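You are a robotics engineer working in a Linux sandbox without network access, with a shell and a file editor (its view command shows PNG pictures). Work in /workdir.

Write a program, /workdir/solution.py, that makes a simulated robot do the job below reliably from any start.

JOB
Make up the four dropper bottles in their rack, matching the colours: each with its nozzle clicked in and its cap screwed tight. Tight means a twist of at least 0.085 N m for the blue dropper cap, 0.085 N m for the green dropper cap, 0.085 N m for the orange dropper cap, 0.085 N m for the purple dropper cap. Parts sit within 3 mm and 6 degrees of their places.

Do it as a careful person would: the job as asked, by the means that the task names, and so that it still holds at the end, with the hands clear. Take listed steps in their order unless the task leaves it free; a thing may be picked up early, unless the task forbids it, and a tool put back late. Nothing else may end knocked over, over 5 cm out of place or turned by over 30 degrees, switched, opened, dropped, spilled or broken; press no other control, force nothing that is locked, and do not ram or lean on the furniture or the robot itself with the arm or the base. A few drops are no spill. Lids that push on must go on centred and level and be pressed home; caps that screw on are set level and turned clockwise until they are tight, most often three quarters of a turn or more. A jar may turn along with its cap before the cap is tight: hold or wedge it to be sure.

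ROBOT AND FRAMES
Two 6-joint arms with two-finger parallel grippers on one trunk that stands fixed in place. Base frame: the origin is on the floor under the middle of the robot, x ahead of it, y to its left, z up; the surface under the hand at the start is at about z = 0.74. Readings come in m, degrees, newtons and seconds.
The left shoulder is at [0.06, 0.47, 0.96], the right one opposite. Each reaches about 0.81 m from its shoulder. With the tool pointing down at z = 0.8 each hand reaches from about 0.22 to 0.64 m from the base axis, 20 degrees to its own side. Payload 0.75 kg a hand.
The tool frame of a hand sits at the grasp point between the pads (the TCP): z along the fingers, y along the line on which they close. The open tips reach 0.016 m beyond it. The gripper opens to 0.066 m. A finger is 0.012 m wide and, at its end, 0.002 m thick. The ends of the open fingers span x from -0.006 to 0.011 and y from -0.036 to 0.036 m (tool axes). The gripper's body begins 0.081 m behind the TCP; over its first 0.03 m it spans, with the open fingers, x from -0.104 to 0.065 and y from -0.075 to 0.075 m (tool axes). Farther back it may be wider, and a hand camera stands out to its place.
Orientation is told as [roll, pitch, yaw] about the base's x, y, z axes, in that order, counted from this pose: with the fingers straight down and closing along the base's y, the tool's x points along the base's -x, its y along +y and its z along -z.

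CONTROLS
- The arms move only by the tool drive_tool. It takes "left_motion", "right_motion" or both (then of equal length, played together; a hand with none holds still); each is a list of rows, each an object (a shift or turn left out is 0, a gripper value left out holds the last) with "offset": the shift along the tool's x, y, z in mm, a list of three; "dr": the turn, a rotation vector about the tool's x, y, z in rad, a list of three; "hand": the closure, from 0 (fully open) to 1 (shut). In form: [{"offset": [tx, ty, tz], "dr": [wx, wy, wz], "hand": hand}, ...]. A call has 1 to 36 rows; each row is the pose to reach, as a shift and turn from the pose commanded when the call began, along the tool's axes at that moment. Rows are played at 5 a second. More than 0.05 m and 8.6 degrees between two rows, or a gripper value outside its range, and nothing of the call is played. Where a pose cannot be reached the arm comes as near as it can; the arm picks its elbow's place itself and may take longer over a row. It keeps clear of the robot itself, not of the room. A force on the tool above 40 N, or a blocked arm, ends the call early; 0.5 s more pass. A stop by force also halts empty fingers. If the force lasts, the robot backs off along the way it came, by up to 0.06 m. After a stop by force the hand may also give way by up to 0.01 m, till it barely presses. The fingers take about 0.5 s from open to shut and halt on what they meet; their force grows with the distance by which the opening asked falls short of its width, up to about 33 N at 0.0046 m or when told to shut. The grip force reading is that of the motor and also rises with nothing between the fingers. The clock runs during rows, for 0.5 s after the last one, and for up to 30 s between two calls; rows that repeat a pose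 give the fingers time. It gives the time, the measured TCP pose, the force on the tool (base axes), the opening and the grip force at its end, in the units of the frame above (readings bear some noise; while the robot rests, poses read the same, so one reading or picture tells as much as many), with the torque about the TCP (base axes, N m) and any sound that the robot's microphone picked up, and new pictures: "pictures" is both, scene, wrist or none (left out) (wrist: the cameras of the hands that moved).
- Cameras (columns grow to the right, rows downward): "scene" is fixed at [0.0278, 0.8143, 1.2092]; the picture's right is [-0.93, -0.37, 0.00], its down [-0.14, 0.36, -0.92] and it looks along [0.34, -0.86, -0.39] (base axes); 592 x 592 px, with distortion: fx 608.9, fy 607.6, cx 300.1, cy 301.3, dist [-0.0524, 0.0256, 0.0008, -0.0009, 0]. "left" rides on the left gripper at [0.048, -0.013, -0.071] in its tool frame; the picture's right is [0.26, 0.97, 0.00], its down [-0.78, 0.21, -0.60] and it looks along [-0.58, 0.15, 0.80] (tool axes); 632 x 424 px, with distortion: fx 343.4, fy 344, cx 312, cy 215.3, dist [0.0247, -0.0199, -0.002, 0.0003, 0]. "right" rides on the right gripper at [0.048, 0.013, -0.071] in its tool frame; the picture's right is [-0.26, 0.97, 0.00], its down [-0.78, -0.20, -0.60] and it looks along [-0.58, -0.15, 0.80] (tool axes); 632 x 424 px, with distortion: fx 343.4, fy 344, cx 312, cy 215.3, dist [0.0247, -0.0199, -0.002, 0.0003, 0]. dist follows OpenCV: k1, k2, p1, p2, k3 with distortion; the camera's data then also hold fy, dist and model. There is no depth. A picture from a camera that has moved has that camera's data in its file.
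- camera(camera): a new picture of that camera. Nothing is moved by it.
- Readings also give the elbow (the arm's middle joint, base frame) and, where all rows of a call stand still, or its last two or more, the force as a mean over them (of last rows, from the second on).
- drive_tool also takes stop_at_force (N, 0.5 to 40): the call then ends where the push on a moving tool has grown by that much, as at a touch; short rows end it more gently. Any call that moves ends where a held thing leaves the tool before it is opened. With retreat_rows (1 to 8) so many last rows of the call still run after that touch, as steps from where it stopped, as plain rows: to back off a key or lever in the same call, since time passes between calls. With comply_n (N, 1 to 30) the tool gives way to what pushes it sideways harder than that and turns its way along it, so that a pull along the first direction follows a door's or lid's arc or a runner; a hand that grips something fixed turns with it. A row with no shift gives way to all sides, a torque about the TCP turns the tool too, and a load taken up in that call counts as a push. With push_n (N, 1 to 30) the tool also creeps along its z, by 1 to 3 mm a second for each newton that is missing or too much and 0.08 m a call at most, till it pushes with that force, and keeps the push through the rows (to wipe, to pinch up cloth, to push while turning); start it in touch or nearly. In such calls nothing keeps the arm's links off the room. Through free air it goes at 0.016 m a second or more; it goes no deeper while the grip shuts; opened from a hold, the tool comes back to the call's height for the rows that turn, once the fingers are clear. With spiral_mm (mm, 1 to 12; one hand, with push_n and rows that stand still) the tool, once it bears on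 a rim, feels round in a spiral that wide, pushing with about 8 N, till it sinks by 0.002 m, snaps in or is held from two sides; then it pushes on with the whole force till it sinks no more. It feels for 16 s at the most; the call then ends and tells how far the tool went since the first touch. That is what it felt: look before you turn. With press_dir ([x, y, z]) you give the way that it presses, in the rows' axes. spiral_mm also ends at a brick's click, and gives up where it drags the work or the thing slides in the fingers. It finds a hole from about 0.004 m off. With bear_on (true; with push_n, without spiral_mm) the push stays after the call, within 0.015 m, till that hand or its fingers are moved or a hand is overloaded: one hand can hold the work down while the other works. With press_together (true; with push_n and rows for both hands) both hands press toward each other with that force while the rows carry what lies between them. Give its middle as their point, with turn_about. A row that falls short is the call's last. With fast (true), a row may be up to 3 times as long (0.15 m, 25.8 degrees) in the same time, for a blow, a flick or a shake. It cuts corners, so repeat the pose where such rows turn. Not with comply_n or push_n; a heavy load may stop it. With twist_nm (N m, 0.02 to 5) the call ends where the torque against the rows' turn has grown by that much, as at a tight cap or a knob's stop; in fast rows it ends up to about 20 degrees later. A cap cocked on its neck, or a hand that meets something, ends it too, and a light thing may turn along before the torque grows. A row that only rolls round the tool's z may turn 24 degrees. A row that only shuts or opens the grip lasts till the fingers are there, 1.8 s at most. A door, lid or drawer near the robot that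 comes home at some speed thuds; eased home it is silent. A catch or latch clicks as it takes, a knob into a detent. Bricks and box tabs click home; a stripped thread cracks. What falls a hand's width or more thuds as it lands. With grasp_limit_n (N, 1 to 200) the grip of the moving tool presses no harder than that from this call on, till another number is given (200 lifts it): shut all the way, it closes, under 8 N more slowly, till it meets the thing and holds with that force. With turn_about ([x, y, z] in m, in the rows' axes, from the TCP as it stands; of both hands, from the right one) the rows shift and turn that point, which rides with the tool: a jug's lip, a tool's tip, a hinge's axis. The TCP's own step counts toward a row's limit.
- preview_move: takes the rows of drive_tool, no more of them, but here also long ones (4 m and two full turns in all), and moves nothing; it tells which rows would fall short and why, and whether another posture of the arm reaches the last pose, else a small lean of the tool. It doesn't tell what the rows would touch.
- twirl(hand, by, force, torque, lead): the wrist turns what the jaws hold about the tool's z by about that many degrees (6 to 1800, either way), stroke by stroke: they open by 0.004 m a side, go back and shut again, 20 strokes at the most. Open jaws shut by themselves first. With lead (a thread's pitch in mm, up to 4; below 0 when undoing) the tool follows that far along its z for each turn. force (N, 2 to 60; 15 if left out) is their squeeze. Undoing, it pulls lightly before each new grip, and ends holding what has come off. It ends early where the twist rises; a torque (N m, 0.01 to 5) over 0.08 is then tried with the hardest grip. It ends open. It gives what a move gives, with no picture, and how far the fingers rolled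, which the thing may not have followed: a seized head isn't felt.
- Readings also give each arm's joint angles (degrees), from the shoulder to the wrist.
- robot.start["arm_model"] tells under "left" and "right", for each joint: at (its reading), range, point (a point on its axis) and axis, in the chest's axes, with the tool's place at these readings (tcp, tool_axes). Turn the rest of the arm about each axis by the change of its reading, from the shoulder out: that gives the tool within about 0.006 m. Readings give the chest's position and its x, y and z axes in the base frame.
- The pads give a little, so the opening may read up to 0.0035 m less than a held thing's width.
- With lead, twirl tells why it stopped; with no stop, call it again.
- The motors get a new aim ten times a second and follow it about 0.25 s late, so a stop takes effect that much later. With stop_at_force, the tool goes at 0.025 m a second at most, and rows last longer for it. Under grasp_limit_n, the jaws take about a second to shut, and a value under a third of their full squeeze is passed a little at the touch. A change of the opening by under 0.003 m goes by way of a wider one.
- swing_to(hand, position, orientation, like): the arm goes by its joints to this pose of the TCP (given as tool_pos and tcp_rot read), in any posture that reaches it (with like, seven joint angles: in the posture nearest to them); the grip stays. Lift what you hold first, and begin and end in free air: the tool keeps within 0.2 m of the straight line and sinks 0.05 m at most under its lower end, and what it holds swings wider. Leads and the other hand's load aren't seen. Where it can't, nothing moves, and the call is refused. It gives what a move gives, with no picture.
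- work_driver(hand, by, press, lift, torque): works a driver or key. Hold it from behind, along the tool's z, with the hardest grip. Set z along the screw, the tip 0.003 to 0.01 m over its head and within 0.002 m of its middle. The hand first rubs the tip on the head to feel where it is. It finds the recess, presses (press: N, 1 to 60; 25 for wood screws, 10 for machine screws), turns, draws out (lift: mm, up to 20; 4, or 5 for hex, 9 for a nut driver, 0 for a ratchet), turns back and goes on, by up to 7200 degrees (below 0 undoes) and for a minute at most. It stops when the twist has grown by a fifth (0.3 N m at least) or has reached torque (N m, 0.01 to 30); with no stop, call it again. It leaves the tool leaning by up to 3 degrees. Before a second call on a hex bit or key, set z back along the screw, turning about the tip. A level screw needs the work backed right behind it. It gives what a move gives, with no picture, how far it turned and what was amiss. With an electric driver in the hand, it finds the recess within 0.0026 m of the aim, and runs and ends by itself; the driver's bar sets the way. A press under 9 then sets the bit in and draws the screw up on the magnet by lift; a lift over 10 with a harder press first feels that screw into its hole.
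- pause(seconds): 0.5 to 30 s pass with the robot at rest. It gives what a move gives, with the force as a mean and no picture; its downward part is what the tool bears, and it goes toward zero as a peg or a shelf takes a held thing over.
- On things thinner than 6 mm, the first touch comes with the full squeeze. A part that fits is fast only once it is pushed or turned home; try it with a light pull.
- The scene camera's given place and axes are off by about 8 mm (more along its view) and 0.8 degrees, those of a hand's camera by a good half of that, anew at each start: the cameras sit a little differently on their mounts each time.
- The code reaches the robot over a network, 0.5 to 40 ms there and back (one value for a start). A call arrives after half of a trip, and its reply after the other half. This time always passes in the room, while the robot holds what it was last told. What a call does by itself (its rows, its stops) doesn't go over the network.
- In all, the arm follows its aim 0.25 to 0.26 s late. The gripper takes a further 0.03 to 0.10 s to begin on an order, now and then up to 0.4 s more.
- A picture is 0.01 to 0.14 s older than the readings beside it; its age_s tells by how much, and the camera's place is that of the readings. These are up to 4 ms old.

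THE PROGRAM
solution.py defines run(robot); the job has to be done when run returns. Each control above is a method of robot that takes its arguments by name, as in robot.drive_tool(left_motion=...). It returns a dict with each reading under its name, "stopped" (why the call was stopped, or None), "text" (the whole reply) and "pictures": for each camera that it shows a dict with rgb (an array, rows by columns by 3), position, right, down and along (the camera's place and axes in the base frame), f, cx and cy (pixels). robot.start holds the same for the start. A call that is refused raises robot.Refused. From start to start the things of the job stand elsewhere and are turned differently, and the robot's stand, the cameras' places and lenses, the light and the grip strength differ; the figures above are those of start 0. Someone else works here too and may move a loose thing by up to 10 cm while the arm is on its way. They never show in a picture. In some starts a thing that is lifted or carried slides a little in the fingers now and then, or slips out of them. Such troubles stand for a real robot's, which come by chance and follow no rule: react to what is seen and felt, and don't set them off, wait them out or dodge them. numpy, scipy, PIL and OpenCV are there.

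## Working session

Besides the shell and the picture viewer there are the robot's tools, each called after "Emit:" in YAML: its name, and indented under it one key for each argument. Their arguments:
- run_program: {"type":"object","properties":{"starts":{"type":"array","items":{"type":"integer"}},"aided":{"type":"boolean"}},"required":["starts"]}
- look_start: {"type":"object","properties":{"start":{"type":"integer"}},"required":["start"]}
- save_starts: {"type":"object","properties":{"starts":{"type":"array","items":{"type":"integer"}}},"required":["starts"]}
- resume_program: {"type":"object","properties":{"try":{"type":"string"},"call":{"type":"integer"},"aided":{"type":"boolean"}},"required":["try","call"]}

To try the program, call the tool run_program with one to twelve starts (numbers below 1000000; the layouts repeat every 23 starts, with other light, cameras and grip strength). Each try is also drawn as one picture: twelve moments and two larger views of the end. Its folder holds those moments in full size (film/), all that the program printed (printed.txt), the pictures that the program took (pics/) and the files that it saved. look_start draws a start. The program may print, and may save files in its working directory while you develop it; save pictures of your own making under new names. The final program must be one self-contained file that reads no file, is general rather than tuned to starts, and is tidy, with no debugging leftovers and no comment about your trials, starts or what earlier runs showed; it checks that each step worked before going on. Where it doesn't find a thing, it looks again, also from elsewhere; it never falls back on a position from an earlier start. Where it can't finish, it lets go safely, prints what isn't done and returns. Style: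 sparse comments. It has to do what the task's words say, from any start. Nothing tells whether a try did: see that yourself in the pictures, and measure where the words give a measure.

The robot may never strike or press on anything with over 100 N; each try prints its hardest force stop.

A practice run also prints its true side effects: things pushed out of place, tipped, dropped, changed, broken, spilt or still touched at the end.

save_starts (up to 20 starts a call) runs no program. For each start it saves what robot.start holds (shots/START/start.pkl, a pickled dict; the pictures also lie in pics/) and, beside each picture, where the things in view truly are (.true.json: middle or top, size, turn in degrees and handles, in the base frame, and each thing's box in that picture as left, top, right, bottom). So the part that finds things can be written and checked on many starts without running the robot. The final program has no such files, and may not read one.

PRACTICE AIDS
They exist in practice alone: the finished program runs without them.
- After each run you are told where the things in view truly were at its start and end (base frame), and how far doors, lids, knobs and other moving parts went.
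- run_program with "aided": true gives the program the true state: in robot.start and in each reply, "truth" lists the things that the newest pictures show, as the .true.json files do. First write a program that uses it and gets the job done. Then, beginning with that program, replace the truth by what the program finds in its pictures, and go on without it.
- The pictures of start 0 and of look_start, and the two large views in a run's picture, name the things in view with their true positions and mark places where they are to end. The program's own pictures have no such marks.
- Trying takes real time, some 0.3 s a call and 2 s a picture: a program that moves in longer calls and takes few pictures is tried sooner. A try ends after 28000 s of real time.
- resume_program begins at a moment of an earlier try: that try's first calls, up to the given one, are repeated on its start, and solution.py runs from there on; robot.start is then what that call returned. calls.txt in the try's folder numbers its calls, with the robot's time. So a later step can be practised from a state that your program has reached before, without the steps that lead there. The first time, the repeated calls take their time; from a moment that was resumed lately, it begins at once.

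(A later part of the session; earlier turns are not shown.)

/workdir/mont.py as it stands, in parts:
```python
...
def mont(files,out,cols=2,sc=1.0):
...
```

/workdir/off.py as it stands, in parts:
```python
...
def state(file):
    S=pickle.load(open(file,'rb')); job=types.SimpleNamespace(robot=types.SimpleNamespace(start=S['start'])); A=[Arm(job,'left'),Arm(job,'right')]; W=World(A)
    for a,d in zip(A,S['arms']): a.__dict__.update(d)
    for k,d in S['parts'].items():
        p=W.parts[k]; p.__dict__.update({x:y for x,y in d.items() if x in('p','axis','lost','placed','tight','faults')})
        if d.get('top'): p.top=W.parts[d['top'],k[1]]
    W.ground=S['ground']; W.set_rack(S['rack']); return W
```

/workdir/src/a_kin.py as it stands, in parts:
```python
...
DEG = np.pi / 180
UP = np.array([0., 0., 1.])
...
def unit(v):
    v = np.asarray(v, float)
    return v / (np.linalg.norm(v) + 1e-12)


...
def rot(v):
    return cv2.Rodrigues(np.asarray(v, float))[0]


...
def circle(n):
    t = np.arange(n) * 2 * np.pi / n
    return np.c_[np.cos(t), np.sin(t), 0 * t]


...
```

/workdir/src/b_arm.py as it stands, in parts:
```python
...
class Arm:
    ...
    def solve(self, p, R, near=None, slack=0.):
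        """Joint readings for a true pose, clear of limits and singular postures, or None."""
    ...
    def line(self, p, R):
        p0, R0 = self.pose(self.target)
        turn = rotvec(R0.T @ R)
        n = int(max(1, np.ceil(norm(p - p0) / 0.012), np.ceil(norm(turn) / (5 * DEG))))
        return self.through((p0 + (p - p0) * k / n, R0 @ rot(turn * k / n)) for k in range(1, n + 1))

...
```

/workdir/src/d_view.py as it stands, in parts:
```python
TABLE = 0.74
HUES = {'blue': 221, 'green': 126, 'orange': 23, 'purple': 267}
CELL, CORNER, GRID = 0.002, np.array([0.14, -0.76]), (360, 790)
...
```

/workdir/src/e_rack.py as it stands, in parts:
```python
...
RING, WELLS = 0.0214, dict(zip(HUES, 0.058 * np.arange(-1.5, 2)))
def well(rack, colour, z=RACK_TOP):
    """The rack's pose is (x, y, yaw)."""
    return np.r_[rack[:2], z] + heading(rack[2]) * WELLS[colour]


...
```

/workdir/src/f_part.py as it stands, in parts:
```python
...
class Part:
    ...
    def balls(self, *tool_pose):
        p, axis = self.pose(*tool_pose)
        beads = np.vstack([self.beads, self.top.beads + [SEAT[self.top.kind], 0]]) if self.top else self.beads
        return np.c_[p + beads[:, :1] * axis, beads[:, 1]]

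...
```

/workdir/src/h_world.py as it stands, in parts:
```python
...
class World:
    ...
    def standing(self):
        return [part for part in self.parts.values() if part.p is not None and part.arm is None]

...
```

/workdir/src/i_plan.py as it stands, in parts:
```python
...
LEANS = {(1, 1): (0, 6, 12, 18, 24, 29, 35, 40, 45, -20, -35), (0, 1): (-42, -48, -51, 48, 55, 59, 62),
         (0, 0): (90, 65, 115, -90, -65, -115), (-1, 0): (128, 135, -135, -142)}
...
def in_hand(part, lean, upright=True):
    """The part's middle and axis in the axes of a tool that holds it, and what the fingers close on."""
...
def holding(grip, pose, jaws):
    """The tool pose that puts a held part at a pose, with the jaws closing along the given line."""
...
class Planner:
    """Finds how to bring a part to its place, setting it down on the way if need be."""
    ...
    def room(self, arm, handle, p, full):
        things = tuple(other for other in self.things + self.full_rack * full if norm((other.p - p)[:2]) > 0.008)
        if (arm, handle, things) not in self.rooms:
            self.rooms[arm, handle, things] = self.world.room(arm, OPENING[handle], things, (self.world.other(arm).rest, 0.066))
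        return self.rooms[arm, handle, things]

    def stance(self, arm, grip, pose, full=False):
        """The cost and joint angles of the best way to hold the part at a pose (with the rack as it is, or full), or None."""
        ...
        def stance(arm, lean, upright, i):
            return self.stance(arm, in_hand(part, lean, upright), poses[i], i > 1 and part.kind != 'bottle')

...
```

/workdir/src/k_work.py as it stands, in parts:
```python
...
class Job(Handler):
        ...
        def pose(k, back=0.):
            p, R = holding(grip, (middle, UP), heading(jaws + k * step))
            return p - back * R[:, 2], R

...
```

```bash
cd /workdir; cat src/j_job.py dev/dbg.py dev/g3.py dev/g4.py; cat off.py sm.py lg.py cl.py pic.py
```

```text
# Inward azimuth, radius, height, tilt and spin of the tool.
SURVEY = [(-15, .22, 1.08, -12, -10), (25, .22, 1.10, -12, 10), (55, .30, 1.10, -12, 25), (72, .45, 1.08, -8, 60),
          (42, .46, 1.02, 5, 10), (12, .42, 1.02, 5, 30), (-12, .42, 1.02, 0, -35)]
SIGHT = unit([-0.25, 0, 1])
# Height over its home at which a part stands on the rim that it has to pass, and at which it rests once past it.
RIM, REST = {'bottle': 0.016, 'nozzle': 0.007, 'cap': 0.013}, {'bottle': 0., 'nozzle': 0.0045, 'cap': 0.003}


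class Scout:
    """Moves the arms through free air and finds things."""

    def __init__(self, robot):
        self.robot = robot
        self.arms = [Arm(self, 'left'), Arm(self, 'right')]
        self.world = World(self.arms)
        self.sounds = ''

    def call(self, control, **arguments):
        try:
            reply = getattr(self.robot, control)(**arguments)
        except self.robot.Refused as refusal:
            raise Refusal('a move was refused: %s' % refusal)
        if 'left_tool_pos' in reply:
            for arm in self.arms:
                arm.read(reply)
        self.sounds += str(reply.get('heard') or '')
        return reply

    def look(self, arm):
        self.call('pause', seconds=0.5)
        return View(arm, self.call('camera', camera=arm.name)['pictures'][arm.name])

    def travel(self, arm, goal):
        for stop in self.world.route(arm, goal):
            start = arm.q
            for q in np.linspace(start, stop, int(abs(stop - start)[:5].max() / (50 * DEG)) + 2)[1:]:
                arm.glide(q)

    def park(self, arm):
        if abs(arm.q - arm.rest).max() > 3 * DEG:
            self.travel(arm, arm.rest)

    def free_hand(self, arm, width=0.066):
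        """Make one empty hand ready, with the other out of its way."""
        self.park(self.world.other(arm))
        if abs(arm.width - width) > 0.002:
            arm.grip(width)

    def sweep(self, arm, shift=0):
        self.free_hand(arm)
        views = []
        for azimuth, radius, z, tilt, spin in SURVEY:
            azimuth = -arm.side * (azimuth + shift) * DEG
            q = arm.solve(np.r_[arm.shoulder[:2], z] + heading(azimuth) * radius, tool(azimuth, tilt * DEG, arm.side * spin * DEG))
            if q is not None and self.world.room(arm)(q) > 0.02:
                self.travel(arm, q)
                views.append(self.look(arm))
        return views

    def orbit(self, arm, target, count, distances=(.23, .32)):
        """Views of a place, in postures as unlike as can be."""
        self.free_hand(arm)
        gap, poses = self.world.room(arm), []
        for turn, tilt, spin, distance in itertools.product((-50, -25, 0, 25, 50), (-15, 10, 25, 42), range(-150, 151, 50), distances):
            R = tool(arm.facing(target) + turn * DEG, tilt * DEG, spin * DEG)
            q = arm.solve(target - R @ (arm.cam_p + unit(SIGHT - [0, 6 * arm.cam_p[1], 0]) * distance), R)
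            if q is not None and gap(q) > 0.025 and unit(target - arm.camera(q)[0])[2] < -0.68:
                poses.append(q)
        chosen, views = [arm.q], []
        while len(chosen) <= min(count, len(poses)):
            chosen.append(max(poses, key=lambda q: min(norm((q - c) * [3, 2, 1.5, 1, 1, .5]) for c in chosen)))
        chosen.pop(0)
        while chosen:
            self.travel(arm, chosen.pop(int(np.argmin([norm(q - arm.q) for q in chosen]))))
            views.append(self.look(arm))
        return views

    def nearer(self, p):
        return min(self.arms, key=lambda arm: norm(p - arm.shoulder))

    def survey(self):
        world, views = self.world, []
        for arm in sorted(self.arms, key=lambda arm: -abs(arm.pose()[0][1])):
            self.park(arm)
        for shift in (0, 14, -12):
            views += self.sweep(self.arms[0], shift) + self.sweep(self.arms[1], shift)
            rack, _ = sight_rack(views, 0.06)
            if rack is not None:
                break
        else:
            raise Fault('the rack was not found')
        for arm in self.arms[::-1]:
            views += self.orbit(arm, np.r_[rack[:2], RACK_TOP], 9)
        rack, sights = sight_rack(views, 0.07)
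        rack, self.rms = calibrate(self.arms, sights, rack)
        for view in views:
            view.place()
        leaflet = chart_leaflet(views)
        world.ground = np.maximum(chart_trays(views), TABLE if leaflet is None else leaflet)
        world.set_rack(rack)
        self.spot(views, list(world.parts.values()))

    def spot(self, views, parts):
        """Search pictures for lost parts. Returns those still missing."""
        for colour in HUES:
            wanted = [part for part in parts if part.colour == colour]
            taken = [part.p for part in self.world.standing() if part not in parts]
            for part, pose in search(views, wanted, self.world.heights, taken).items() if wanted else []:
                (part.p, part.axis), part.lost = pose, False
        return [part for part in parts if part.lost]

    def find(self, part):
        """Look for a part round its last place, then all over the table."""
        places = [np.array([x, y, TABLE]) for x in (0.33, 0.55) for y in (0, 0.22, -0.22, 0.45, -0.45)]
        if part.p is not None:
            last = np.r_[part.p[:2], TABLE]
            places = [last] + sorted(places, key=lambda p: norm(p - last))
        for place in places:
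            if not self.spot(self.orbit(self.nearer(place), place, 4, (.3, .36)), [part]):
                return
        part.p = None
        raise Fault('the %s was not found' % part.name)

    def take_stock(self):
        """Look at the rack again, and at what stands in it."""
        world = self.world
        place = np.r_[world.rack[:2], RACK_TOP]
        views = self.orbit(self.nearer(place), place, 4)
        rack, sights = sight_rack(views, 0.015)
        if len(sights) < 2:
            views += self.sweep(self.arms[0]) + self.sweep(self.arms[1])
            rack, sights = sight_rack(views, 0.015)
        if not sights:
            raise Fault('the rack was not found')
        world.set_rack(fit_rack(sights, rack))
        for part in world.parts.values():
            bottle = world.bottle_for(part)
            if part is bottle and (part.placed or part.lost):
                places = [world.home(part, colour) for colour in HUES]
            elif part.lost and bottle.placed:
                places = [world.home(part) + REST[part.kind] * UP]
            else:
                continue
            for shift, tilt in ((0.0015, 0.01), (0.004, 0.15)):
                fits = [part.fit(nearest_views(views, p, 4), p, UP, [shift] * 3 + [tilt] * 3, reach=0.008) for p in places]
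                p, axis, score = max(fits, key=lambda fit: fit[2])
                if score > 0.5:
                    part.p, part.axis = p, axis if axis[2] < np.cos(5 * DEG) else UP
                    break
            self.note('stock', part, p, axis, score, None)
            part.lost = score <= 0.5
            part.placed = not part.lost and part is bottle and part.axis is UP and norm(p - world.home(part)) < 0.005
        self.spot(views, [part for part in world.parts.values() if part.lost])

    def note(self, *what):
        pass


import pickle, time, traceback
np.set_printoptions(precision=1,suppress=True,linewidth=200)
OUT=open('out.txt','w')
def P(*a): print(*a,file=OUT,flush=True)
def overlay(v,part,p,axis,size=240):
    c=v.project(p); half=(part.height*0.7+0.012+0.01*bool(part.top))*v.K[0,0]/max(.03,(p-v.eye)@v.axes[:,2]); k=size/2/half
    im=cv2.warpAffine(v.rgb[...,::-1].copy(),np.array([[k,0,size/2-k*c[0]],[0,k,size/2-k*c[1]]]),(size,size),flags=cv2.INTER_CUBIC)
    im=((im/255.)**.7*255).astype(np.uint8)
    for col,pts,uv,n in part.outline(v,p,axis):
        s=v.sees(pts,0.0004,part); o=v.edges(col,uv,n,2)
        for u,nn,ss,oo in zip(uv,n,s,o):
            cv2.circle(im,tuple(int(x) for x in np.clip(((u-c)*k+size/2)*4,-9999,9999)),4,(0,255,255) if ss and abs(oo)<1 else (0,0,255) if ss else (255,255,0),-1,cv2.LINE_AA,2)
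    return im
class DJob(Job):
    def __init__(s,robot):
        s.T={}; s.n=0; s.LOG=[]; s.PICS=[]; s.NOTES=[]; s.IMS=[]; s.truth(robot.start); s.r=robot.start; s.t0=time.time(); super().__init__(robot)
    def truth(s,r):
        for t in r.get('truth') or []: s.T[t['name'].replace(' dropper','')]=t
    def call(s,what,**kw):
        pre=[(a.aim.copy(),a.q.copy(),a.way.copy(),a.target.copy(),a.trim.copy(),a.push.copy()) for a in s.arms]
        try: r=super().call(what,**kw)
        except Exception as e: P('   !!',s.n,what,repr(e)[:200]); raise
        s.n+=1; s.r=r; s.truth(r)
        s.LOG.append((what,kw,{k:v for k,v in r.items() if k not in('pictures','text','truth')},pre,[a.q.copy() for a in s.arms]))
        if r.get('stopped') or r.get('heard'): P('   !',s.n,what,r.get('stopped'),r.get('heard'))
        return r
    def look(s,arm):
        s.call('pause',seconds=0.5); pic=s.call('camera',camera=arm.name)['pictures'][arm.name]; s.PICS.append((s.n,arm.name,pic,arm.q.copy(),arm.width,dict(s.T),arm.errors.copy()))
        v=View(arm,pic); v.n=s.n; v.rgb=cv2.undistort(np.asarray(pic['rgb']),v.K,np.asarray(pic['dist'],float)); return v
    def note(s,what,part,p,axis,score,view):
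        if what=='fault': P(s.n,'FAULT',p,'@',' < '.join(f.name for f in traceback.extract_tb(p.__traceback__)[::-1][:5])); return
        s.NOTES.append((s.n,what,part and part.name,p,axis,score,dict(s.T)))
        if part is None: P(s.n,what,(p[:2]*1e3),'%.1f'%(p[2]/DEG),'rms %.2f'%np.sqrt(np.mean(axis**2)),score); return
        if what in('twist','turn'):
            c,b=s.T[part.colour+' cap'],s.T[part.colour+' bottle']
            P(s.n,what,'rel %d bot y%d t%d'%((c['yaw']-b['yaw']+180)%360-180,b['yaw'],b['tilt']),'dz %.0f'%((c['centre'][2]-b['centre'][2])*1e3),'T %.2f load %.2f'%(p,axis) if what=='twist' else p*1e3); return
        t=s.T.get(part.name); a=part.arm
        d='' if not t or what=='gripped' else 'err %s t%d y%d'%((p-t['centre'])*1e3,t['tilt'],t['yaw'])
        loc=''
        if a: tp,R=a.pose(); lp,la=(p,axis) if what=='gripped' else ((p-tp)@R,axis@R); loc='%s loc %s lean %.0f/%.0f w %.1f F %.0f'%(a.name[0],lp*1e3,np.arctan2(-la[0],-la[2])/DEG,la[1]/DEG,a.width*1e3,a.force[2])
        if a and what[:5] in('press','felt'): loc='F %.0f'%a.force[2]
        if what in('over','felt') and part.kind!='bottle' or what[:5]=='press':
            b=s.T[part.colour+' bottle']; n=s.T[part.colour+(' nozzle' if part.kind=='cap' else ' bottle')]; loc='rel %s bt%d '%((np.array(t['centre'])-n['centre'])[:2]*1e3,b['tilt'])+loc
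        P(s.n,what,part.name,'' if what=='gripped' else p*1e3,'%.2f'%score if view or what=='stock' else '%.1f'%(score*1e3),d,loc)
        if view:
            im=overlay(view,part,p,axis); cv2.putText(im,'%d %s %.2f'%(s.n,what,score),(3,14),0,.5,(0,255,0),1); s.IMS.append(im)
    def attempt(s,part,direct=True):
        super().attempt(part,direct); s.save('n%d'%s.n); P('--',s.n,part.name,'clock %.0f real %.0f'%(s.r.get('clock',0),time.time()-s.t0))
        if sum(p.faults for p in s.world.parts.values())>=MAXF: raise Fault('dev stop')
    def survey(s):
        if s.world.rack is None:
            super().survey(); s.save('n%d'%s.n); P('--',s.n,'survey rms %.2f'%np.median(s.rms),'lost',[p.name for p in s.world.parts.values() if p.lost],'err',[(p.name,(p.p-s.T[p.name]['centre'])*1e3) for p in s.world.standing() if p.name in s.T and norm(p.p-s.T[p.name]['centre'])>.007],'odd',[(p.name,p.axis) for p in s.world.standing() if p.axis[2]<.9])
    def save(s,name):
        W=s.world; pickle.dump(dict(start={k:s.robot.start[k] for k in s.robot.start if k!='truth'},arms=[{k:v for k,v in a.__dict__.items() if k not in('job','held')} for a in s.arms],
            parts={k:{x:(y.kind if x=='top' and y else y) for x,y in p.__dict__.items() if x!='arm'} for k,p in W.parts.items()},ground=W.ground,rack=W.rack,n=s.n,T=s.T),open(name+'.pkl','wb')); P('saved',name,s.n)
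    @classmethod
    def restore(cls,robot,file):
        S=pickle.load(open(file,'rb')); now=robot.start; robot.start=S['start']; s=cls(robot); s.n=S['n']; s.T=S['T']
        for a,d in zip(s.arms,S['arms']): a.__dict__.update(d)
        for k,d in S['parts'].items():
            p=s.world.parts[k]; p.__dict__.update({x:y for x,y in d.items() if x in('p','axis','lost','placed','tight')})
            if d.get('top'): p.top=s.world.parts[d['top'],k[1]]
            if d.get('done') and k[0]=='bottle': p.placed=True
            elif d.get('done'): s.world.parts['bottle',k[1]].take_on(p)
        s.world.ground=S['ground']; s.world.set_rack(S['rack']); return s
    def dump(s):
        pickle.dump(dict(start=s.robot.start,pics=s.PICS,log=s.LOG,T=s.T,notes=s.NOTES),open('data.pkl','wb')); pickle.dump(s.IMS,open('ims.pkl','wb')); P('calls %d pics %d clock %.0f real %.0f cpu %.0f'%(s.n,len(s.PICS),s.r.get('clock',0),time.time()-s.t0,time.process_time()))
def begin(robot):
    if len(robot.start.get('pictures',{}))==3: return DJob(robot)
    return DJob.restore(robot,open('/workdir/resume.txt').read().strip())
MAXF=9
def run(robot):
    J=begin(robot)
    try:
        J.work(); P('UNDONE',J.undone())
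    except Exception: P(traceback.format_exc()[-620:])
    finally: J.dump()
class TJob(DJob):
    """Drops a carried part at chosen carries."""
    def pick(s,arm,part,grip,q):
        ok=super().pick(arm,part,grip,q)
        if ok: s.picks+=1; s.due=s.picks in s.drops
        return ok
    def travel(s,arm,goal):
        if arm.held and s.due:
            s.due=False; stop=s.world.route(arm,goal)[0]; arm.glide(arm.q+(stop-arm.q)*s.rng.uniform(.1,.8))
            P(s.n,'INJECT drop',arm.held.name,arm.held.pose()[0]*1e3)
            c=arm.closure; arm.closure=max(0,1-(arm.width+.012)/.066); arm.send([arm.aim]); arm.closure=c; arm.send([arm.aim]*2)
            t=s.T[arm.held.name]; raise Fault('the held thing left the tool')
        super().travel(arm,goal)
def run(robot):
    J=TJob(robot); J.rng=np.random.default_rng(int(abs(robot.start['left_tool_pos'][0])*1e7)); J.picks=0; J.due=False
    J.drops={int(J.rng.integers(1,6)),int(J.rng.integers(7,13)),int(J.rng.integers(14,22))}
    try:
        J.work(); P('UNDONE',J.undone())
    except Exception: P(traceback.format_exc()[-620:])
    finally: J.dump()
import types,pickle,glob; DBG=0
exec(''.join(open(f).read() for f in sorted(glob.glob('/workdir/src/*.py'))))
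np.set_printoptions(precision=2,suppress=True,linewidth=170)
st=pickle.load(open('/workdir/shots/4/start.pkl','rb'))
job=types.SimpleNamespace(robot=types.SimpleNamespace(start=st)); L,Rr=Arm(job,'left'),Arm(job,'right')
def load(run,cal=False):
    D=pickle.load(open(run+'/data.pkl','rb')); job=types.SimpleNamespace(robot=types.SimpleNamespace(start=D['start']))
    A=[Arm(job,'left'),Arm(job,'right')]; V=[]
    for n,name,pic,q,w,T,err in D['pics']:
        a=A[name=='right']; a.q,a.width=q,w
        if cal: a.set_errors(err)
        v=View(a,pic); v.n=n; v.T=T; v.rgb=cv2.undistort(pic['rgb'],v.K,np.asarray(pic['dist'],float)); V.append(v)
    D['n0']=D['pics'][0][0]-1-next(i for i,l in enumerate(D['log']) if l[0]=='camera')
    return D,A,V
def overlay(v,part,p,axis,size=300,half=None):
    c=v.project(p); half=half or (part.height*0.75+0.004)*v.K[0,0]/((p-v.eye)@v.axes[:,2]); k=size/2/half
    im=cv2.warpAffine(v.rgb[...,::-1].copy(),np.array([[k,0,size/2-k*c[0]],[0,k,size/2-k*c[1]]]),(size,size),flags=cv2.INTER_CUBIC)
    for col,pts,uv,n in part.outline(v,p,axis):
        s=v.sees(pts,0.0004,part); o=v.edges(col,uv,n,2)
        for u,nn,ss,oo in zip(uv,n,s,o):
            cv2.circle(im,tuple(int(x) for x in ((u-c)*k+size/2)*4),4,(0,255,255) if ss and abs(oo)<1 else (0,0,255) if ss else (255,255,0),-1,cv2.LINE_AA,2)
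    return im
def state(file):
    S=pickle.load(open(file,'rb')); job=types.SimpleNamespace(robot=types.SimpleNamespace(start=S['start'])); A=[Arm(job,'left'),Arm(job,'right')]; W=World(A)
    for a,d in zip(A,S['arms']): a.__dict__.update(d)
    for k,d in S['parts'].items():
        p=W.parts[k]; p.__dict__.update({x:y for x,y in d.items() if x in('p','axis','lost','placed','tight','faults')})
        if d.get('top'): p.top=W.parts[d['top'],k[1]]
    W.ground=S['ground']; W.set_rack(S['rack']); return W
import sys,glob,re,pickle,numpy as np
for d in sorted(glob.glob('runs/%s*'%sys.argv[1])):
    print('==',d); pecks=0; low=[]; tw=[]; dz=''
    for l in open(d+'/out.txt'):
        l=l.rstrip(); w=l.split()
        if not w or w[0]=='saved' or 'snap' in l or l.startswith('  ') and '!' not in l[:6]: continue
        if w[0]=='--' and 'survey' not in l:
            print('%s %s.%s p%d%s%s |'%(w[1],w[2][0],w[3][0],pecks,''.join(' %s'%x for x in low),' tw%s %s'%(tw[-3:],dz) if tw else ''),end=' '); pecks=0; low=[]; tw=[]
        elif len(w)>1 and w[1]=='felt': pecks+=1
        elif len(w)>1 and w[1]=='twist': tw.append(float(w[-1])); dz='dz'+w[w.index('dz')+1]+'/%d'%len(tw)
        elif len(w)>1 and w[1] in('hover','held','home','join','stock'):
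            m=re.search(r'\] (\d\.\d\d)',l)
            if m and float(m.group(1))<(.5 if w[1]=='held' else .6): low.append('%s%s'%(w[1],m.group(1)[1:]))
        elif len(w)>1 and w[1] in('turn','gripped','rack','press'): pass
        else: print('\n',l[:170].replace('a move was refused: it found no way there; nothing moved',''),end=' ')
    print()
import sys,glob
d=glob.glob('runs/%s'%sys.argv[1])[0]
for rng in sys.argv[2:]:
    a,b=map(int,rng.split('-'))
    for l in open(d+'/out.txt'):
        w=[x for x in l.split() if x.isdigit()]
        if w and a<=int(w[0])<=b and not l.startswith('saved') and ' turn ' not in l: print(l.rstrip()[:150])
    print('..')
from off import *
import sys
np.set_printoptions(precision=1,suppress=True,linewidth=200)
D=pickle.load(open(glob.glob('runs/%s/data.pkl'%sys.argv[1])[0],'rb')); n0=int(sys.argv[2]) if '-' not in sys.argv[2] else 0
for rng in [a for a in sys.argv[2:] if '-' in a]:
    a,b=map(int,rng.split('-'))
    for n in range(a,b+1):
        what,kw,r,pre,q=D['log'][n-1-n0]
        if what in('pause','camera'): continue
        name=kw.get('hand') or ('left' if 'left_motion' in kw else 'right'); i=name=='right'
        tq=pre[i][3]
        print(n,what[:5],name[0],np.array(r[name+'_tool_pos'])*1e3,'q',q[i]/DEG,'tgt-q',(tq-q[i])/DEG,'F',np.array(r[name+'_contact_force']).round(),'w %.1f'%(r[name+'_grip_width']*1e3))
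    print()
import sys,pickle,glob,cv2
from mont import mont
ims=[]
for a in sys.argv[1:]:
    r,k=a.split(':'); D=pickle.load(open(glob.glob('runs/%s*/data.pkl'%r)[0],'rb'))
    for n in k.split(','): ims.append((D['pics'][int(n)] if int(n)<0 else next(p for p in D['pics'] if p[0]==int(n)))[2]['rgb'][...,::-1].copy())
mont(ims,'v/m.png',min(3 if len(ims)>4 else 2,len(ims)),0.8 if len(ims)>4 else 1)
```

```bash
cd /workdir; cat src/k_work.py
```

```text
SQUEEZE = {'bottle': 24, 'nozzle': 28, 'cap': 24}
CLEAR = {'bottle': 0.028, 'nozzle': 0.025, 'cap': 0.038}
GIRTH = {'bottle': (0.025, 0.033), 'nozzle': (0.007, 0.016), 'cap': (0.0165, 0.024)}


class Handler(Scout):
    """Picks parts up and puts them down."""

    def holds(self, arm):
        return arm.handle is not None and GIRTH[arm.handle][0] < arm.width < GIRTH[arm.handle][1]

    def check_grip(self, arm, part):
        if not self.holds(arm):
            raise Fault('the %s is not in the fingers' % part.name)

    def hover(self, arm, q):
        """The view from just short of a grip."""
        p, R = arm.pose(q)
        self.travel(arm, arm.solve(p - BACK * R[:, 2], R, q, 4 * DEG))
        return self.look(arm)

    def close_on(self, arm, part, grip, pose):
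        jaws = arm.pose(arm.target)[1][:, 1]
        if attitude(pose[1]) == 0:
            jaws = np.cross(pose[1], UP) * np.sign(np.cross(pose[1], UP) @ jaws)
        p, R = holding(grip, pose, jaws)
        if attitude(pose[1]) == 0:
            p = p + 0.005 * self.world.off_rim(pose[0], R[:, 1] * (arm.width / 2 + 0.006))
        arm.settle(p - 0.014 * R[:, 2], R, PADS, 0.0015, 0.002, 4)
        arm.move(p - 0.002 * R[:, 2], R)
        arm.settle(p, R, PADS, 0.0009, 0.001, 6)
        if part.kind == 'nozzle' and attitude(pose[1]) == 0:
            arm.plunge(0.002, 2.5)
        arm.handle = grip.handle
        arm.grip(0, SQUEEZE[grip.handle])
        self.check_grip(arm, part)

    def entrust(self, arm, part, pose):
        """From now on the part rides with this hand."""
        p, R = arm.pose()
        if part.arm:
            part.arm.held = None
        part.p, part.axis, part.arm, arm.held = (pose[0] - p) @ R * [1, 0, 1], unit(pose[1] @ R * [1, 0, 1]), arm, part
        part.placed = False
        self.note('gripped', part, part.p, part.axis, 0, None)

    def release(self, arm):
        part, width = arm.held, OPENING[arm.handle]
        if part:
            part.p, part.axis = part.pose()
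            part.arm = arm.held = None
        arm.relax()
        arm.grip(width)
        arm.handle = None
        self.back_off(arm)

    def lift(self, arm, by=LIFT * UP):
        """Go clear in a straight line, or else up from the shoulder."""
        try:
            arm.shift(by)
        except Fault:
            arm.follow(np.linspace(arm.q, arm.q - [0, 5 * DEG, 0, 0, 0, 0], 5)[1:])

    def back_off(self, arm):
        self.lift(arm, -BACK * arm.pose()[1][:, 2])

    def pick(self, arm, part, grip, q):
        """Pick a part up. Returns False if it turns out to lie elsewhere."""
        self.free_hand(arm, OPENING[grip.handle])
        view, before = self.hover(arm, q), part.pose()
        p, axis, score = fit_resting(part, [view], *before)
        self.note('hover', part, p, axis, score, view)
        if score < 0.55:
            if part.placed:
                raise Fault('the %s is not where it was' % part.name)
            part.lost = True
            self.spot([view], [part])
            return False
        part.p, part.axis = p, axis
        if norm(p - before[0]) > 0.01 or axis @ before[1] < np.cos(12 * DEG):
            return False
        self.close_on(arm, part, grip, (p, axis))
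        self.entrust(arm, part, (p, axis))
        self.lift(arm)
        return True

    def weigh_up(self, arm, view):
        """Measure how the held part sits in the fingers. Returns whether that is still much as it was."""
        part, before = arm.held, arm.held.axis
        self.check_grip(arm, part)

        def fit(turn, slide):
            p, axis = PADS + ry(turn) @ (part.p + slide * part.axis - PADS), ry(turn) @ part.axis
            return part.fit([view], view.tcp + view.tool @ p, view.tool @ axis, [.001, .0004, .001, .02, .04, .02], view.tool)

        p, axis, score = fit(0, 0)
        if score < 0.6:
            other = max((fit(turn * DEG, slide) for turn in range(-90, 91, 15) for slide in (-0.006, 0, 0.006)), key=lambda f: f[2])
            if other[2] > score + 0.12:
                p, axis, score = other
        self.note('held', part, p, axis, score, view)
        if score < 0.35:
            raise Fault('the %s is not seen in the fingers' % part.name)
        part.p, part.axis = (p - view.tcp) @ view.tool, axis @ view.tool
        return part.axis @ before > np.cos(10 * DEG)

    def above(self, arm, pose, height):
        """The tool pose that holds the part over a pose."""
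        return holding((arm.held.p, arm.held.axis), (pose[0] + height * UP, pose[1]), arm.pose(arm.target)[1][:, 1])

    def viewpoint(self, arm, pose, mark):
        """Joint angles that hold the part a little over a pose, with the marked points in sight."""
        part, views = arm.held, []
        stance = Planner(self.world, part).stance(arm, Grip(part.p, part.axis, arm.handle), pose)
        if stance:
            (p, R), gap = arm.pose(stance[1]), self.world.room(arm)
            for up, ahead, aside in itertools.product((0, .01, .025, .04), (0, .012, .025, .04, .055, -.025), (0, -.02, .02, -.04, .04)):
                offset = aside * R[:, 1] - ahead * np.cross(UP, R[:, 1])
                at = p + (CLEAR[part.kind] + up) * UP + offset
                way, local = [arm.solve(at - share * offset, R, stance[1], 2 * DEG) for share in (0, 0.5)], (mark - at) @ R
                if all(q is not None for q in way) and gap(way[0]) > 0.006 and gap(way[1]) > 0.002:
                    sight = (local - arm.cam_p) @ arm.cam_R
                    seen = ~hand(arm.width).hides(arm.cam_p, local, 0.002, part) & (abs(sight[:, :2]) < sight[:, 2:] * [0.8, 0.55]).all(1)
                    views.append((seen.mean() - 4 * norm(at - p), way[0]))
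        if not views:
            raise Fault('no room to put down the ' + part.name)
        return max(views, key=lambda view: view[0])[1]

    def bring(self, arm, pose, mark):
        """Carry the held part to over a pose and see how it sits. Returns that view."""
        for _ in range(3):
            self.travel(arm, self.viewpoint(arm, pose, mark))
            view = self.look(arm)
            if self.weigh_up(arm, view):
                return view
        raise Fault('the %s keeps slipping' % arm.held.name)

    def go_over(self, arm, pose, height):
        """Bring the held part to a height over a pose, crossing high up."""
        part = arm.held
        arm.move(*self.above(arm, pose, max(height + 0.008, part.pose()[0][2] - pose[0][2] - 0.003)))
        arm.settle(*self.above(arm, pose, height), part.p - part.axis * part.height / 2)

    def set_down(self, arm, pose):
        part = arm.held
        self.bring(arm, pose, pose[0][None])
        self.go_over(arm, pose, 0.004)
        arm.plunge(0.01)
        self.release(arm)
        part.p, part.axis = np.r_[part.p[:2], pose[0][2]], pose[1]

    def put_away(self, arm):
        """Set the held part down on the nearest free spot: as it is seen in the fingers, else by feel."""
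        part = arm.held
        planner = Planner(self.world, part)
        spots = planner.spots()
        with contextlib.suppress(Fault):
            self.weigh_up(arm, self.look(arm))
            for axis, spot in itertools.product([UP] + attitudes(part.kind, True), spots):
                pose = spot + UP * part.depth(axis), axis
                if planner.stance(arm, Grip(part.p, part.axis, arm.handle), pose):
                    return self.set_down(arm, pose)
        drop, room = 0.015 + part.height + 0.03 * part.capped, self.world.room(arm, OPENING[arm.handle], planner.things)
        for spot, tilt in itertools.product(spots, (0, 20, 40)):
            way = [arm.solve(spot + (0.022 + up) * UP, tool(arm.facing(spot), tilt * DEG)) for up in (drop, drop / 2, 0)]
            if self.holds(arm) and all(q is not None and room(q) > 0.005 for q in way):
                self.travel(arm, way[0])
                return arm.sink(drop)

    def let_go(self):
        """After a fault: put down what is held, free both hands and draw them back."""
        for arm in sorted(self.arms, key=lambda arm: arm.held is not None):
            with contextlib.suppress(Fault):
                if arm.held and self.holds(arm):
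                    arm.relax()
                    self.lift(arm)
                    self.put_away(arm)
            with contextlib.suppress(Fault):
                if arm.held:
                    arm.held.lost = True
                if arm.handle:
                    self.release(arm)
                elif self.world.room(arm)(arm.q) < 0.015:
                    arm.relax()
                    self.back_off(arm)
                self.park(arm)


# The roll joint's give in N m per radian; its torque (of which friction takes up to 0.05 N m) that is enough, and plenty.
ROLL_STIFFNESS, TIGHT, PLENTY = 8.5, 0.16, 0.26


class Job(Handler):
    """Makes up the bottles."""

    def sight_rack(self, view):
        rack = self.world.rack
        for _ in range(2):
            rings = {colour: ring_rays(view, colour, well(rack, colour)) for colour in HUES}
            if sum(map(len, rings.values())) < 12:
                raise Fault('the rack is not where it was')
            rack = fit_rack([(view, rings)], rack)
        self.note('rack', None, rack, ring_misses(view, rings, rack), [len(r) for r in rings.values()], view)
        self.world.set_rack(rack)

    def sight_bottle(self, view, bottle):
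        """Measure a bottle that stands in its well."""
        home = self.world.home(bottle)
        p, axis, score = bottle.fit([view], np.r_[bottle.p[:2], home[2]], UP, [.005, .005, .0012, .01, .01, .01])
        self.note('home', bottle, p, axis, score, view)
        if score < 0.45 or norm(p - home) > 0.007:
            raise Fault('the %s is not in its well' % bottle.name)
        bottle.p, bottle.axis = p, UP

    def approach(self, arm):
        """Carry the held part to over its place. Returns that place as seen from there."""
        part, world = arm.held, self.world
        bottle = world.bottle_for(part)
        if part is bottle:
            self.sight_rack(self.bring(arm, (world.home(part), UP), well(world.rack, part.colour) + RING * circle(12)))
            return world.home(part)
        mark = np.vstack([bottle.p + UP * z + 0.008 * circle(8) for z in (0.034, 0.05 if bottle.top else 0.034)])
        self.sight_bottle(self.bring(arm, (bottle.p + UP * SEAT[part.kind], UP), mark), bottle)
        return bottle.p + UP * SEAT[part.kind]

    def touch_down(self, arm, home, aim):
        """Lower the held part at an offset from its place. Returns the offset that it came to, and its height over that place."""
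        part = arm.held
        rim, rest = RIM[part.kind], REST[part.kind]
        reach = (home - arm.shoulder) * [1, 1, 0]
        slant = (arm.shoulder[2] - home[2]) * reach / (reach @ reach)
        over = lambda: part.pose()[0][2] - home[2]
        self.go_over(arm, (home + aim + slant * 0.004, UP), rim + 0.003)
        self.check_grip(arm, part)
        p, axis = part.pose()
        landing = (p - axis * part.height / 2 - home - slant * (over() - rim + 0.001)) * [1, 1, 0]
        if not arm.plunge(over() - rim + 0.004):
            arm.relax()
            if rim - rest > 0.005:
                with contextlib.suppress(Blocked):
                    arm.settle(*self.above(arm, (home + landing + slant * 0.003, UP), rest + 0.003), part.p, 0.001, 0.002, 4)
            arm.plunge(0.01)
        self.note('felt', part, *part.pose(), over(), None)
        return landing, over()

    def insert(self, arm, below, seats=lambda: True):
        """Touch down where the opening most likely is, until the held part gets below a height and seats. Returns where."""
        spots = 0.0005 * np.mgrid[-9:10, -9:10, :1].reshape(3, -1).T
        near = lambda offsets, scale: 1 / (1 + ((offsets / scale) ** 2).sum(-1) ** 2)
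        odds = near(spots, 0.0015)
        for _ in range(3):
            home, limit, odds = self.approach(arm), below, np.sqrt(odds * near(spots, 0.0015))
            for _ in range(6):
                landing, height = self.touch_down(arm, home, spots[np.argmax(near(spots[:, None] - spots, 0.0011) @ odds)])
                if height < limit:
                    if seats():
                        return home + landing
                    limit = height - 0.001
                odds *= 1 - 0.9 * near(spots - landing, 0.0011)
            self.lift(arm, 0.03 * UP)
        raise Fault('the %s does not go in' % arm.held.name)

    def seat_bottle(self, arm, bottle):
        if bottle.capped and not bottle.tight:
            self.tighten(arm, bottle)
        self.insert(arm, 0.007)
        self.release(arm)
        self.sight_bottle(self.look(arm), bottle)
        bottle.placed = True

    def seat_nozzle(self, arm, nozzle):
        bottle, self.sounds = self.world.bottle_for(nozzle), ''

        def clicks():
            for force in range(6, min(17 + 4 * nozzle.faults, 25), 2):
                if 'snap' not in self.sounds:
                    arm.press(force)
            self.note('press %d' % force, nozzle, *nozzle.pose(), nozzle.pose()[0][2] - bottle.p[2] - SEAT['nozzle'], None)
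            return 'snap' in self.sounds

        try:
            self.insert(arm, 0.01, clicks)
        finally:
            if 'snap' in self.sounds:
                bottle.take_on(nozzle)
        self.release(arm)
        self.sight_bottle(self.look(arm), bottle)

    def seat_cap(self, arm, cap):
        """Set a cap on and run it down its thread, stroke by stroke."""
        bottle, middle = self.world.bottle_for(cap), self.insert(arm, 0.007)
        middle[2], jaws = cap.pose()[0][2] - 0.001, bearing(arm.pose()[1][:, 1])
        grip = cap.p * [1, 0, 1], unit(cap.axis * [1, 0, 1]) if abs(lean_of(cap.axis)) > 3 * DEG else -UP
        room = self.world.room(arm, 0.032, [part for part in self.world.standing() if part is not bottle])
        step, spans = 7.5 * DEG, []

        def pose(k, back=0.):
            p, R = holding(grip, (middle, UP), heading(jaws + k * step))
            return p - back * R[:, 2], R

        for way in (-1, 1):
            k, before = 0, arm.q
            while (q := arm.solve(*pose(k + way), before)) is not None and arm.solve(*pose(k + way, BACK), q) is not None:
                if room(q) < 0.003 or abs(q - before).max() > 20 * DEG:
                    break
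                k, before = k + way, q
            spans.append(k)
        if spans[1] - spans[0] < 3:
            raise Fault('no room to turn the ' + cap.name)
        bottle.take_on(cap)
        k, turned = 0, 0
        while turned * step < 420 * DEG:
            if k == spans[0]:
                arm.relax()
                arm.grip(0.032)
                arm.follow(arm.through(map(pose, range(k, spans[1] + 1))))
                k = spans[1]
                arm.settle(*pose(k), grip[0], 0.001, 0.0015, 5)
                arm.grip(0, SQUEEZE['cap'])
            self.check_grip(arm, cap)
            stroke = range(k - 1, max(k - 4, spans[0]) - 1, -1)
            arm.press(4, list(map(pose, stroke)))
            k, turned = stroke[-1], turned + len(stroke)
            self.note('turn', cap, arm.pose()[0] + arm.pose()[1] @ grip[0], UP, 0, None)
        self.release(arm)
        self.sight_bottle(self.look(arm), bottle)

    def join_in(self, arm, bottle, grip, q):
        """Grip a bottle that the other hand holds. Returns its pose as this arm sees it."""
        view, model = self.hover(arm, q), bottle if grip.handle == 'cap' else Part('bottle', bottle.colour)
        p, axis, score = model.fit([view], *bottle.pose(), [.005] * 3 + [.04] * 3, reach=0.01)
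        self.note('join', bottle, p, axis, score, view)
        self.check_grip(bottle.arm, bottle)
        if score < 0.2 and model is not bottle:
            self.world.cap_came_off(bottle)
        if score < 0.4:
            raise Fault('the %s is not seen in the other hand' % bottle.name)
        self.close_on(arm, bottle, grip, (p, axis))
        return p, axis

    def tighten(self, arm, bottle):
        """A bottle spins in its well, so the other hand holds it beside the rack for the last twist."""
        holder, planner = self.world.other(arm), Planner(self.world, bottle)
        grips = [in_hand(bottle, lean_of(bottle.axis) / DEG + more) for more in (0, 3, -3)]
        there, side, to_hold, to_twist = planner.meeting(arm, grips[0])
        homeward = min(grips, key=lambda grip: (planner.stance(arm, grip, (self.world.home(bottle), UP)) or [np.inf])[0])
        self.travel(arm, there)
        if not self.weigh_up(arm, self.look(arm)):
            raise Fault('the %s has slipped in the fingers' % bottle.name)
        holder.grip(OPENING['bottle'])
        self.entrust(holder, bottle, self.join_in(holder, bottle, side, to_hold))
        self.release(arm)
        self.join_in(arm, bottle, in_hand(bottle, 0), to_twist)
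        self.twist(arm, bottle)
        self.release(arm)
        self.entrust(arm, bottle, self.join_in(arm, bottle, homeward, there))
        self.release(holder)
        self.park(holder)

    def twist(self, arm, bottle):
        """Roll the hand clockwise until the cap resists enough. Beyond that the pads slip, which spares the thread."""
        start, roll, loads = arm.target, np.eye(6)[5] * 8 * DEG, [0.] * 3
        for stroke in range(9):
            for k in range(1, 13):
                arm.follow([start + k * roll])
                self.check_grip(arm, bottle)
                self.check_grip(bottle.arm, bottle)
                loads.append((ROLL_STIFFNESS * (arm.aim - arm.q)[5] - arm.torque @ arm.pose()[1][:, 2]) / 2)
                self.note('twist', bottle, arm.torque @ arm.pose()[1][:, 2], loads[-1], 0, None)
                if np.median(loads[-4:]) > TIGHT and min(loads[-4:]) > 0.7 * TIGHT or np.mean(loads[-2:]) > PLENTY:
                    bottle.tight = True
                    return
            arm.relax()
            arm.grip(0.032)
            arm.follow([start])
            if np.median(loads[-12:]) > 0.7 * TIGHT:
                bottle.arm.grip(0)
            arm.grip(0, 200 if np.median(loads[-12:]) > 0.7 * TIGHT else SQUEEZE['cap'])
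        raise Fault('the %s does not get tight' % bottle.top.name)

    def fetch(self, part, direct=True):
        """One carry of a part, to its place or to somewhere on the way; or else of a part that hems it in."""
        if part.lost:
            self.find(part)
        near = [other for other in self.world.standing() if not other.placed and not other.lost and 0 < norm(other.p - part.p) < 0.09]
        for part, direct in [(part, direct)] + [(other, False) for other in sorted(near, key=lambda other: norm(other.p - part.p))]:
            if plan := Planner(self.world, part).plan(direct):
                break
        else:
            raise Fault('no way to take hold of a part')
        arm, grip, q, pose = plan
        if self.pick(arm, part, grip, q):
            if pose is None:
                getattr(self, 'seat_' + part.kind)(arm, part)
            else:
                self.set_down(arm, pose)

    def next_steps(self):
        """The parts to work on, best first. Far wells go first, since the hand leans over the nearer ones."""
        world, steps = self.world, []
        for bottle in world.bottles:
            stage = 0 if not bottle.placed else 1 if not bottle.top else 2 if not bottle.capped else 3 if not bottle.tight else 4
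            if stage < 4:
                part = world.parts[('bottle', 'nozzle', 'cap', 'bottle')[stage], bottle.colour]
                home = world.home(part)
                steps.append(((part.faults // 2, stage, -norm(home - self.nearer(home if part.lost else part.p).shoulder)), part))
        return [part for _, part in sorted(steps, key=lambda step: step[0]) if part.faults < 6 and part.tries < 25]

    def attempt(self, part, direct=True):
        part.tries += 1
        try:
            self.fetch(part, direct)
        except Fault as fault:
            print('Trying again: %s.' % fault)
            self.note('fault', None, fault, None, None, None)
            part.faults += 1
            self.let_go()
            with contextlib.suppress(Fault):
                self.take_stock()

    def work(self):
        self.survey()
        for part in self.world.standing():
            for _ in range(4):
                if part.kind != 'bottle' and not part.placed and part.p is not None and Planner(self.world, part).shut_in():
                    self.attempt(part, direct=False)
        self.finish()

    def finish(self):
        while steps := self.next_steps():
            self.attempt(steps[0])
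            if not self.next_steps():
                self.take_stock()

    def undone(self):
        return [text % bottle.colour for bottle in self.world.bottles for text, done in (
            ('the %s bottle is not in its well', bottle.placed), ('the %s nozzle is not clicked in', bottle.top),
            ('the %s cap is not screwed tight', bottle.tight)) if not done]
```

```bash
cd /workdir; mkdir -p old/v5; cp src/*.py old/v5/; cat > t49.py <<'E'
from off import *
import sys,time
def plot(W,file,marks=()):
    k=3; h=W.heights[40:290,180:580]; im=np.clip((h-TABLE)/0.06,0,1)**.5*200; im=cv2.cvtColor((255-im).astype(np.uint8),cv2.COLOR_GRAY2BGR)
    im=cv2.resize(im,None,fx=k,fy=k,interpolation=cv2.INTER_NEAREST)
    px=lambda p:(int(((p[1]-CORNER[1])/CELL-180)*k),int(((p[0]-CORNER[0])/CELL-40)*k))
    col=dict(blue=(255,80,0),green=(0,160,0),orange=(0,140,255),purple=(200,0,160))
    for c in HUES: cv2.circle(im,px(well(W.rack,c)),int(RING/CELL*k),col[c],1)
    for p in W.standing():
        for b in p.balls(): cv2.circle(im,px(b),int(b[3]/CELL*k),col[p.colour],1)
        cv2.line(im,px(p.p),px(p.p+p.axis*.03),(0,0,255),1)
    for m in marks: cv2.circle(im,px(m),2,(0,0,0),-1)
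    cv2.imwrite(file,im[::-1,::-1])
if __name__=='__main__':
  from mont import mont
  for i,(f,key) in enumerate([('037_start2/n1036',('nozzle','blue')),('037_start16/n1432',('cap','purple')),('037_start11/n142',('nozzle','green')),('037_start11/n250',('bottle','purple'))]):
    W=state('runs/'+f+'.pkl'); part=W.parts[key]; plot(W,'v/p%d.png'%i); print(f,part.name,part.p,part.axis,part.lost)
    pl=Planner(W,part)
    for arm in W.arms:
        for lean in sorted(LEANS[0,1]+LEANS[0,0]):
            grip=in_hand(part,lean,False); pose=part.pose(); sq=unit(np.cross(pose[1],UP)); out=[]
            for turn in (0,180):
                p,R=holding(grip,pose,rot(pose[1]*turn*DEG)@sq)
                if R[2,2]>-.3: continue
                q=arm.solve(p,R); room=pl.room(arm,grip.handle,pose[0],False)
                out.append('-' if q is None else '%.1f'%(room(q)*1e3))
            print('%s%d:%s%s'%(arm.name[0],lean,'/'.join(out),'*' if pl.stance(arm,grip,pose) else ''),end=' ')
        print()
  mont([cv2.imread('v/p%d.png'%i) for i in range(4)],'v/m.png',2,.65)
E
python t49.py
```

```text
037_start2/n1036 blue nozzle [0.45 0.07 0.75] [ 0.59  0.78 -0.21] False
l-115:-0.4 l-90:-0.4 l-65:-3.3 l-51:- l-48:- l-42:- l48:- l55:-7.5 l59:-3.3 l62:-3.3 l65:-3.3 l90:-0.4 l115:-0.4 
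r-115:- r-90:- r-65:- r-51:- r-48:- r-42:- r48:- r55:- r59:- r62:- r65:- r90:- r115:- 
037_start16/n1432 purple cap [ 0.54 -0.    0.75] [ 0.9   0.41 -0.13] False
l-115:- l-90:- l-65:- l-51:- l-48:- l-42:- l48:- l55:- l59:- l62:- l65:- l90:- l115:- 
r-115:- r-90:- r-65:- r-51:- r-48:- r-42:- r48:- r55:- r59:- r62:- r65:- r90:- r115:- 
037_start11/n142 green nozzle [ 0.42 -0.04  0.75] [-0.32  0.92 -0.21] False
l-115:- l-90:-4.8 l-65:-12.1 l-51:-14.7 l-48:-19.9 l-42:-30.2 l48:-22.0 l55:-11.8 l59:-10.6 l62:-9.6 l65:-12.1 l90:-4.8 l115:- 
r-115:0.3 r-90:-4.8 r-65:- r-51:- r-48:- r-42:- r48:- r55:- r59:- r62:- r65:- r90:-4.8 r115:0.3 
037_start11/n250 purple bottle [0.55 0.04 0.76] [ 0.98  0.18 -0.01] False
l-115:- l-90:- l-65:- l-51:- l-48:- l-42:- l48:- l55:- l59:- l62:- l65:- l90:- l115:- 
r-115:- r-90:- r-65:- r-51:- r-48:- r-42:- r48:- r55:- r59:- r62:- r65:- r90:- r115:- 
```

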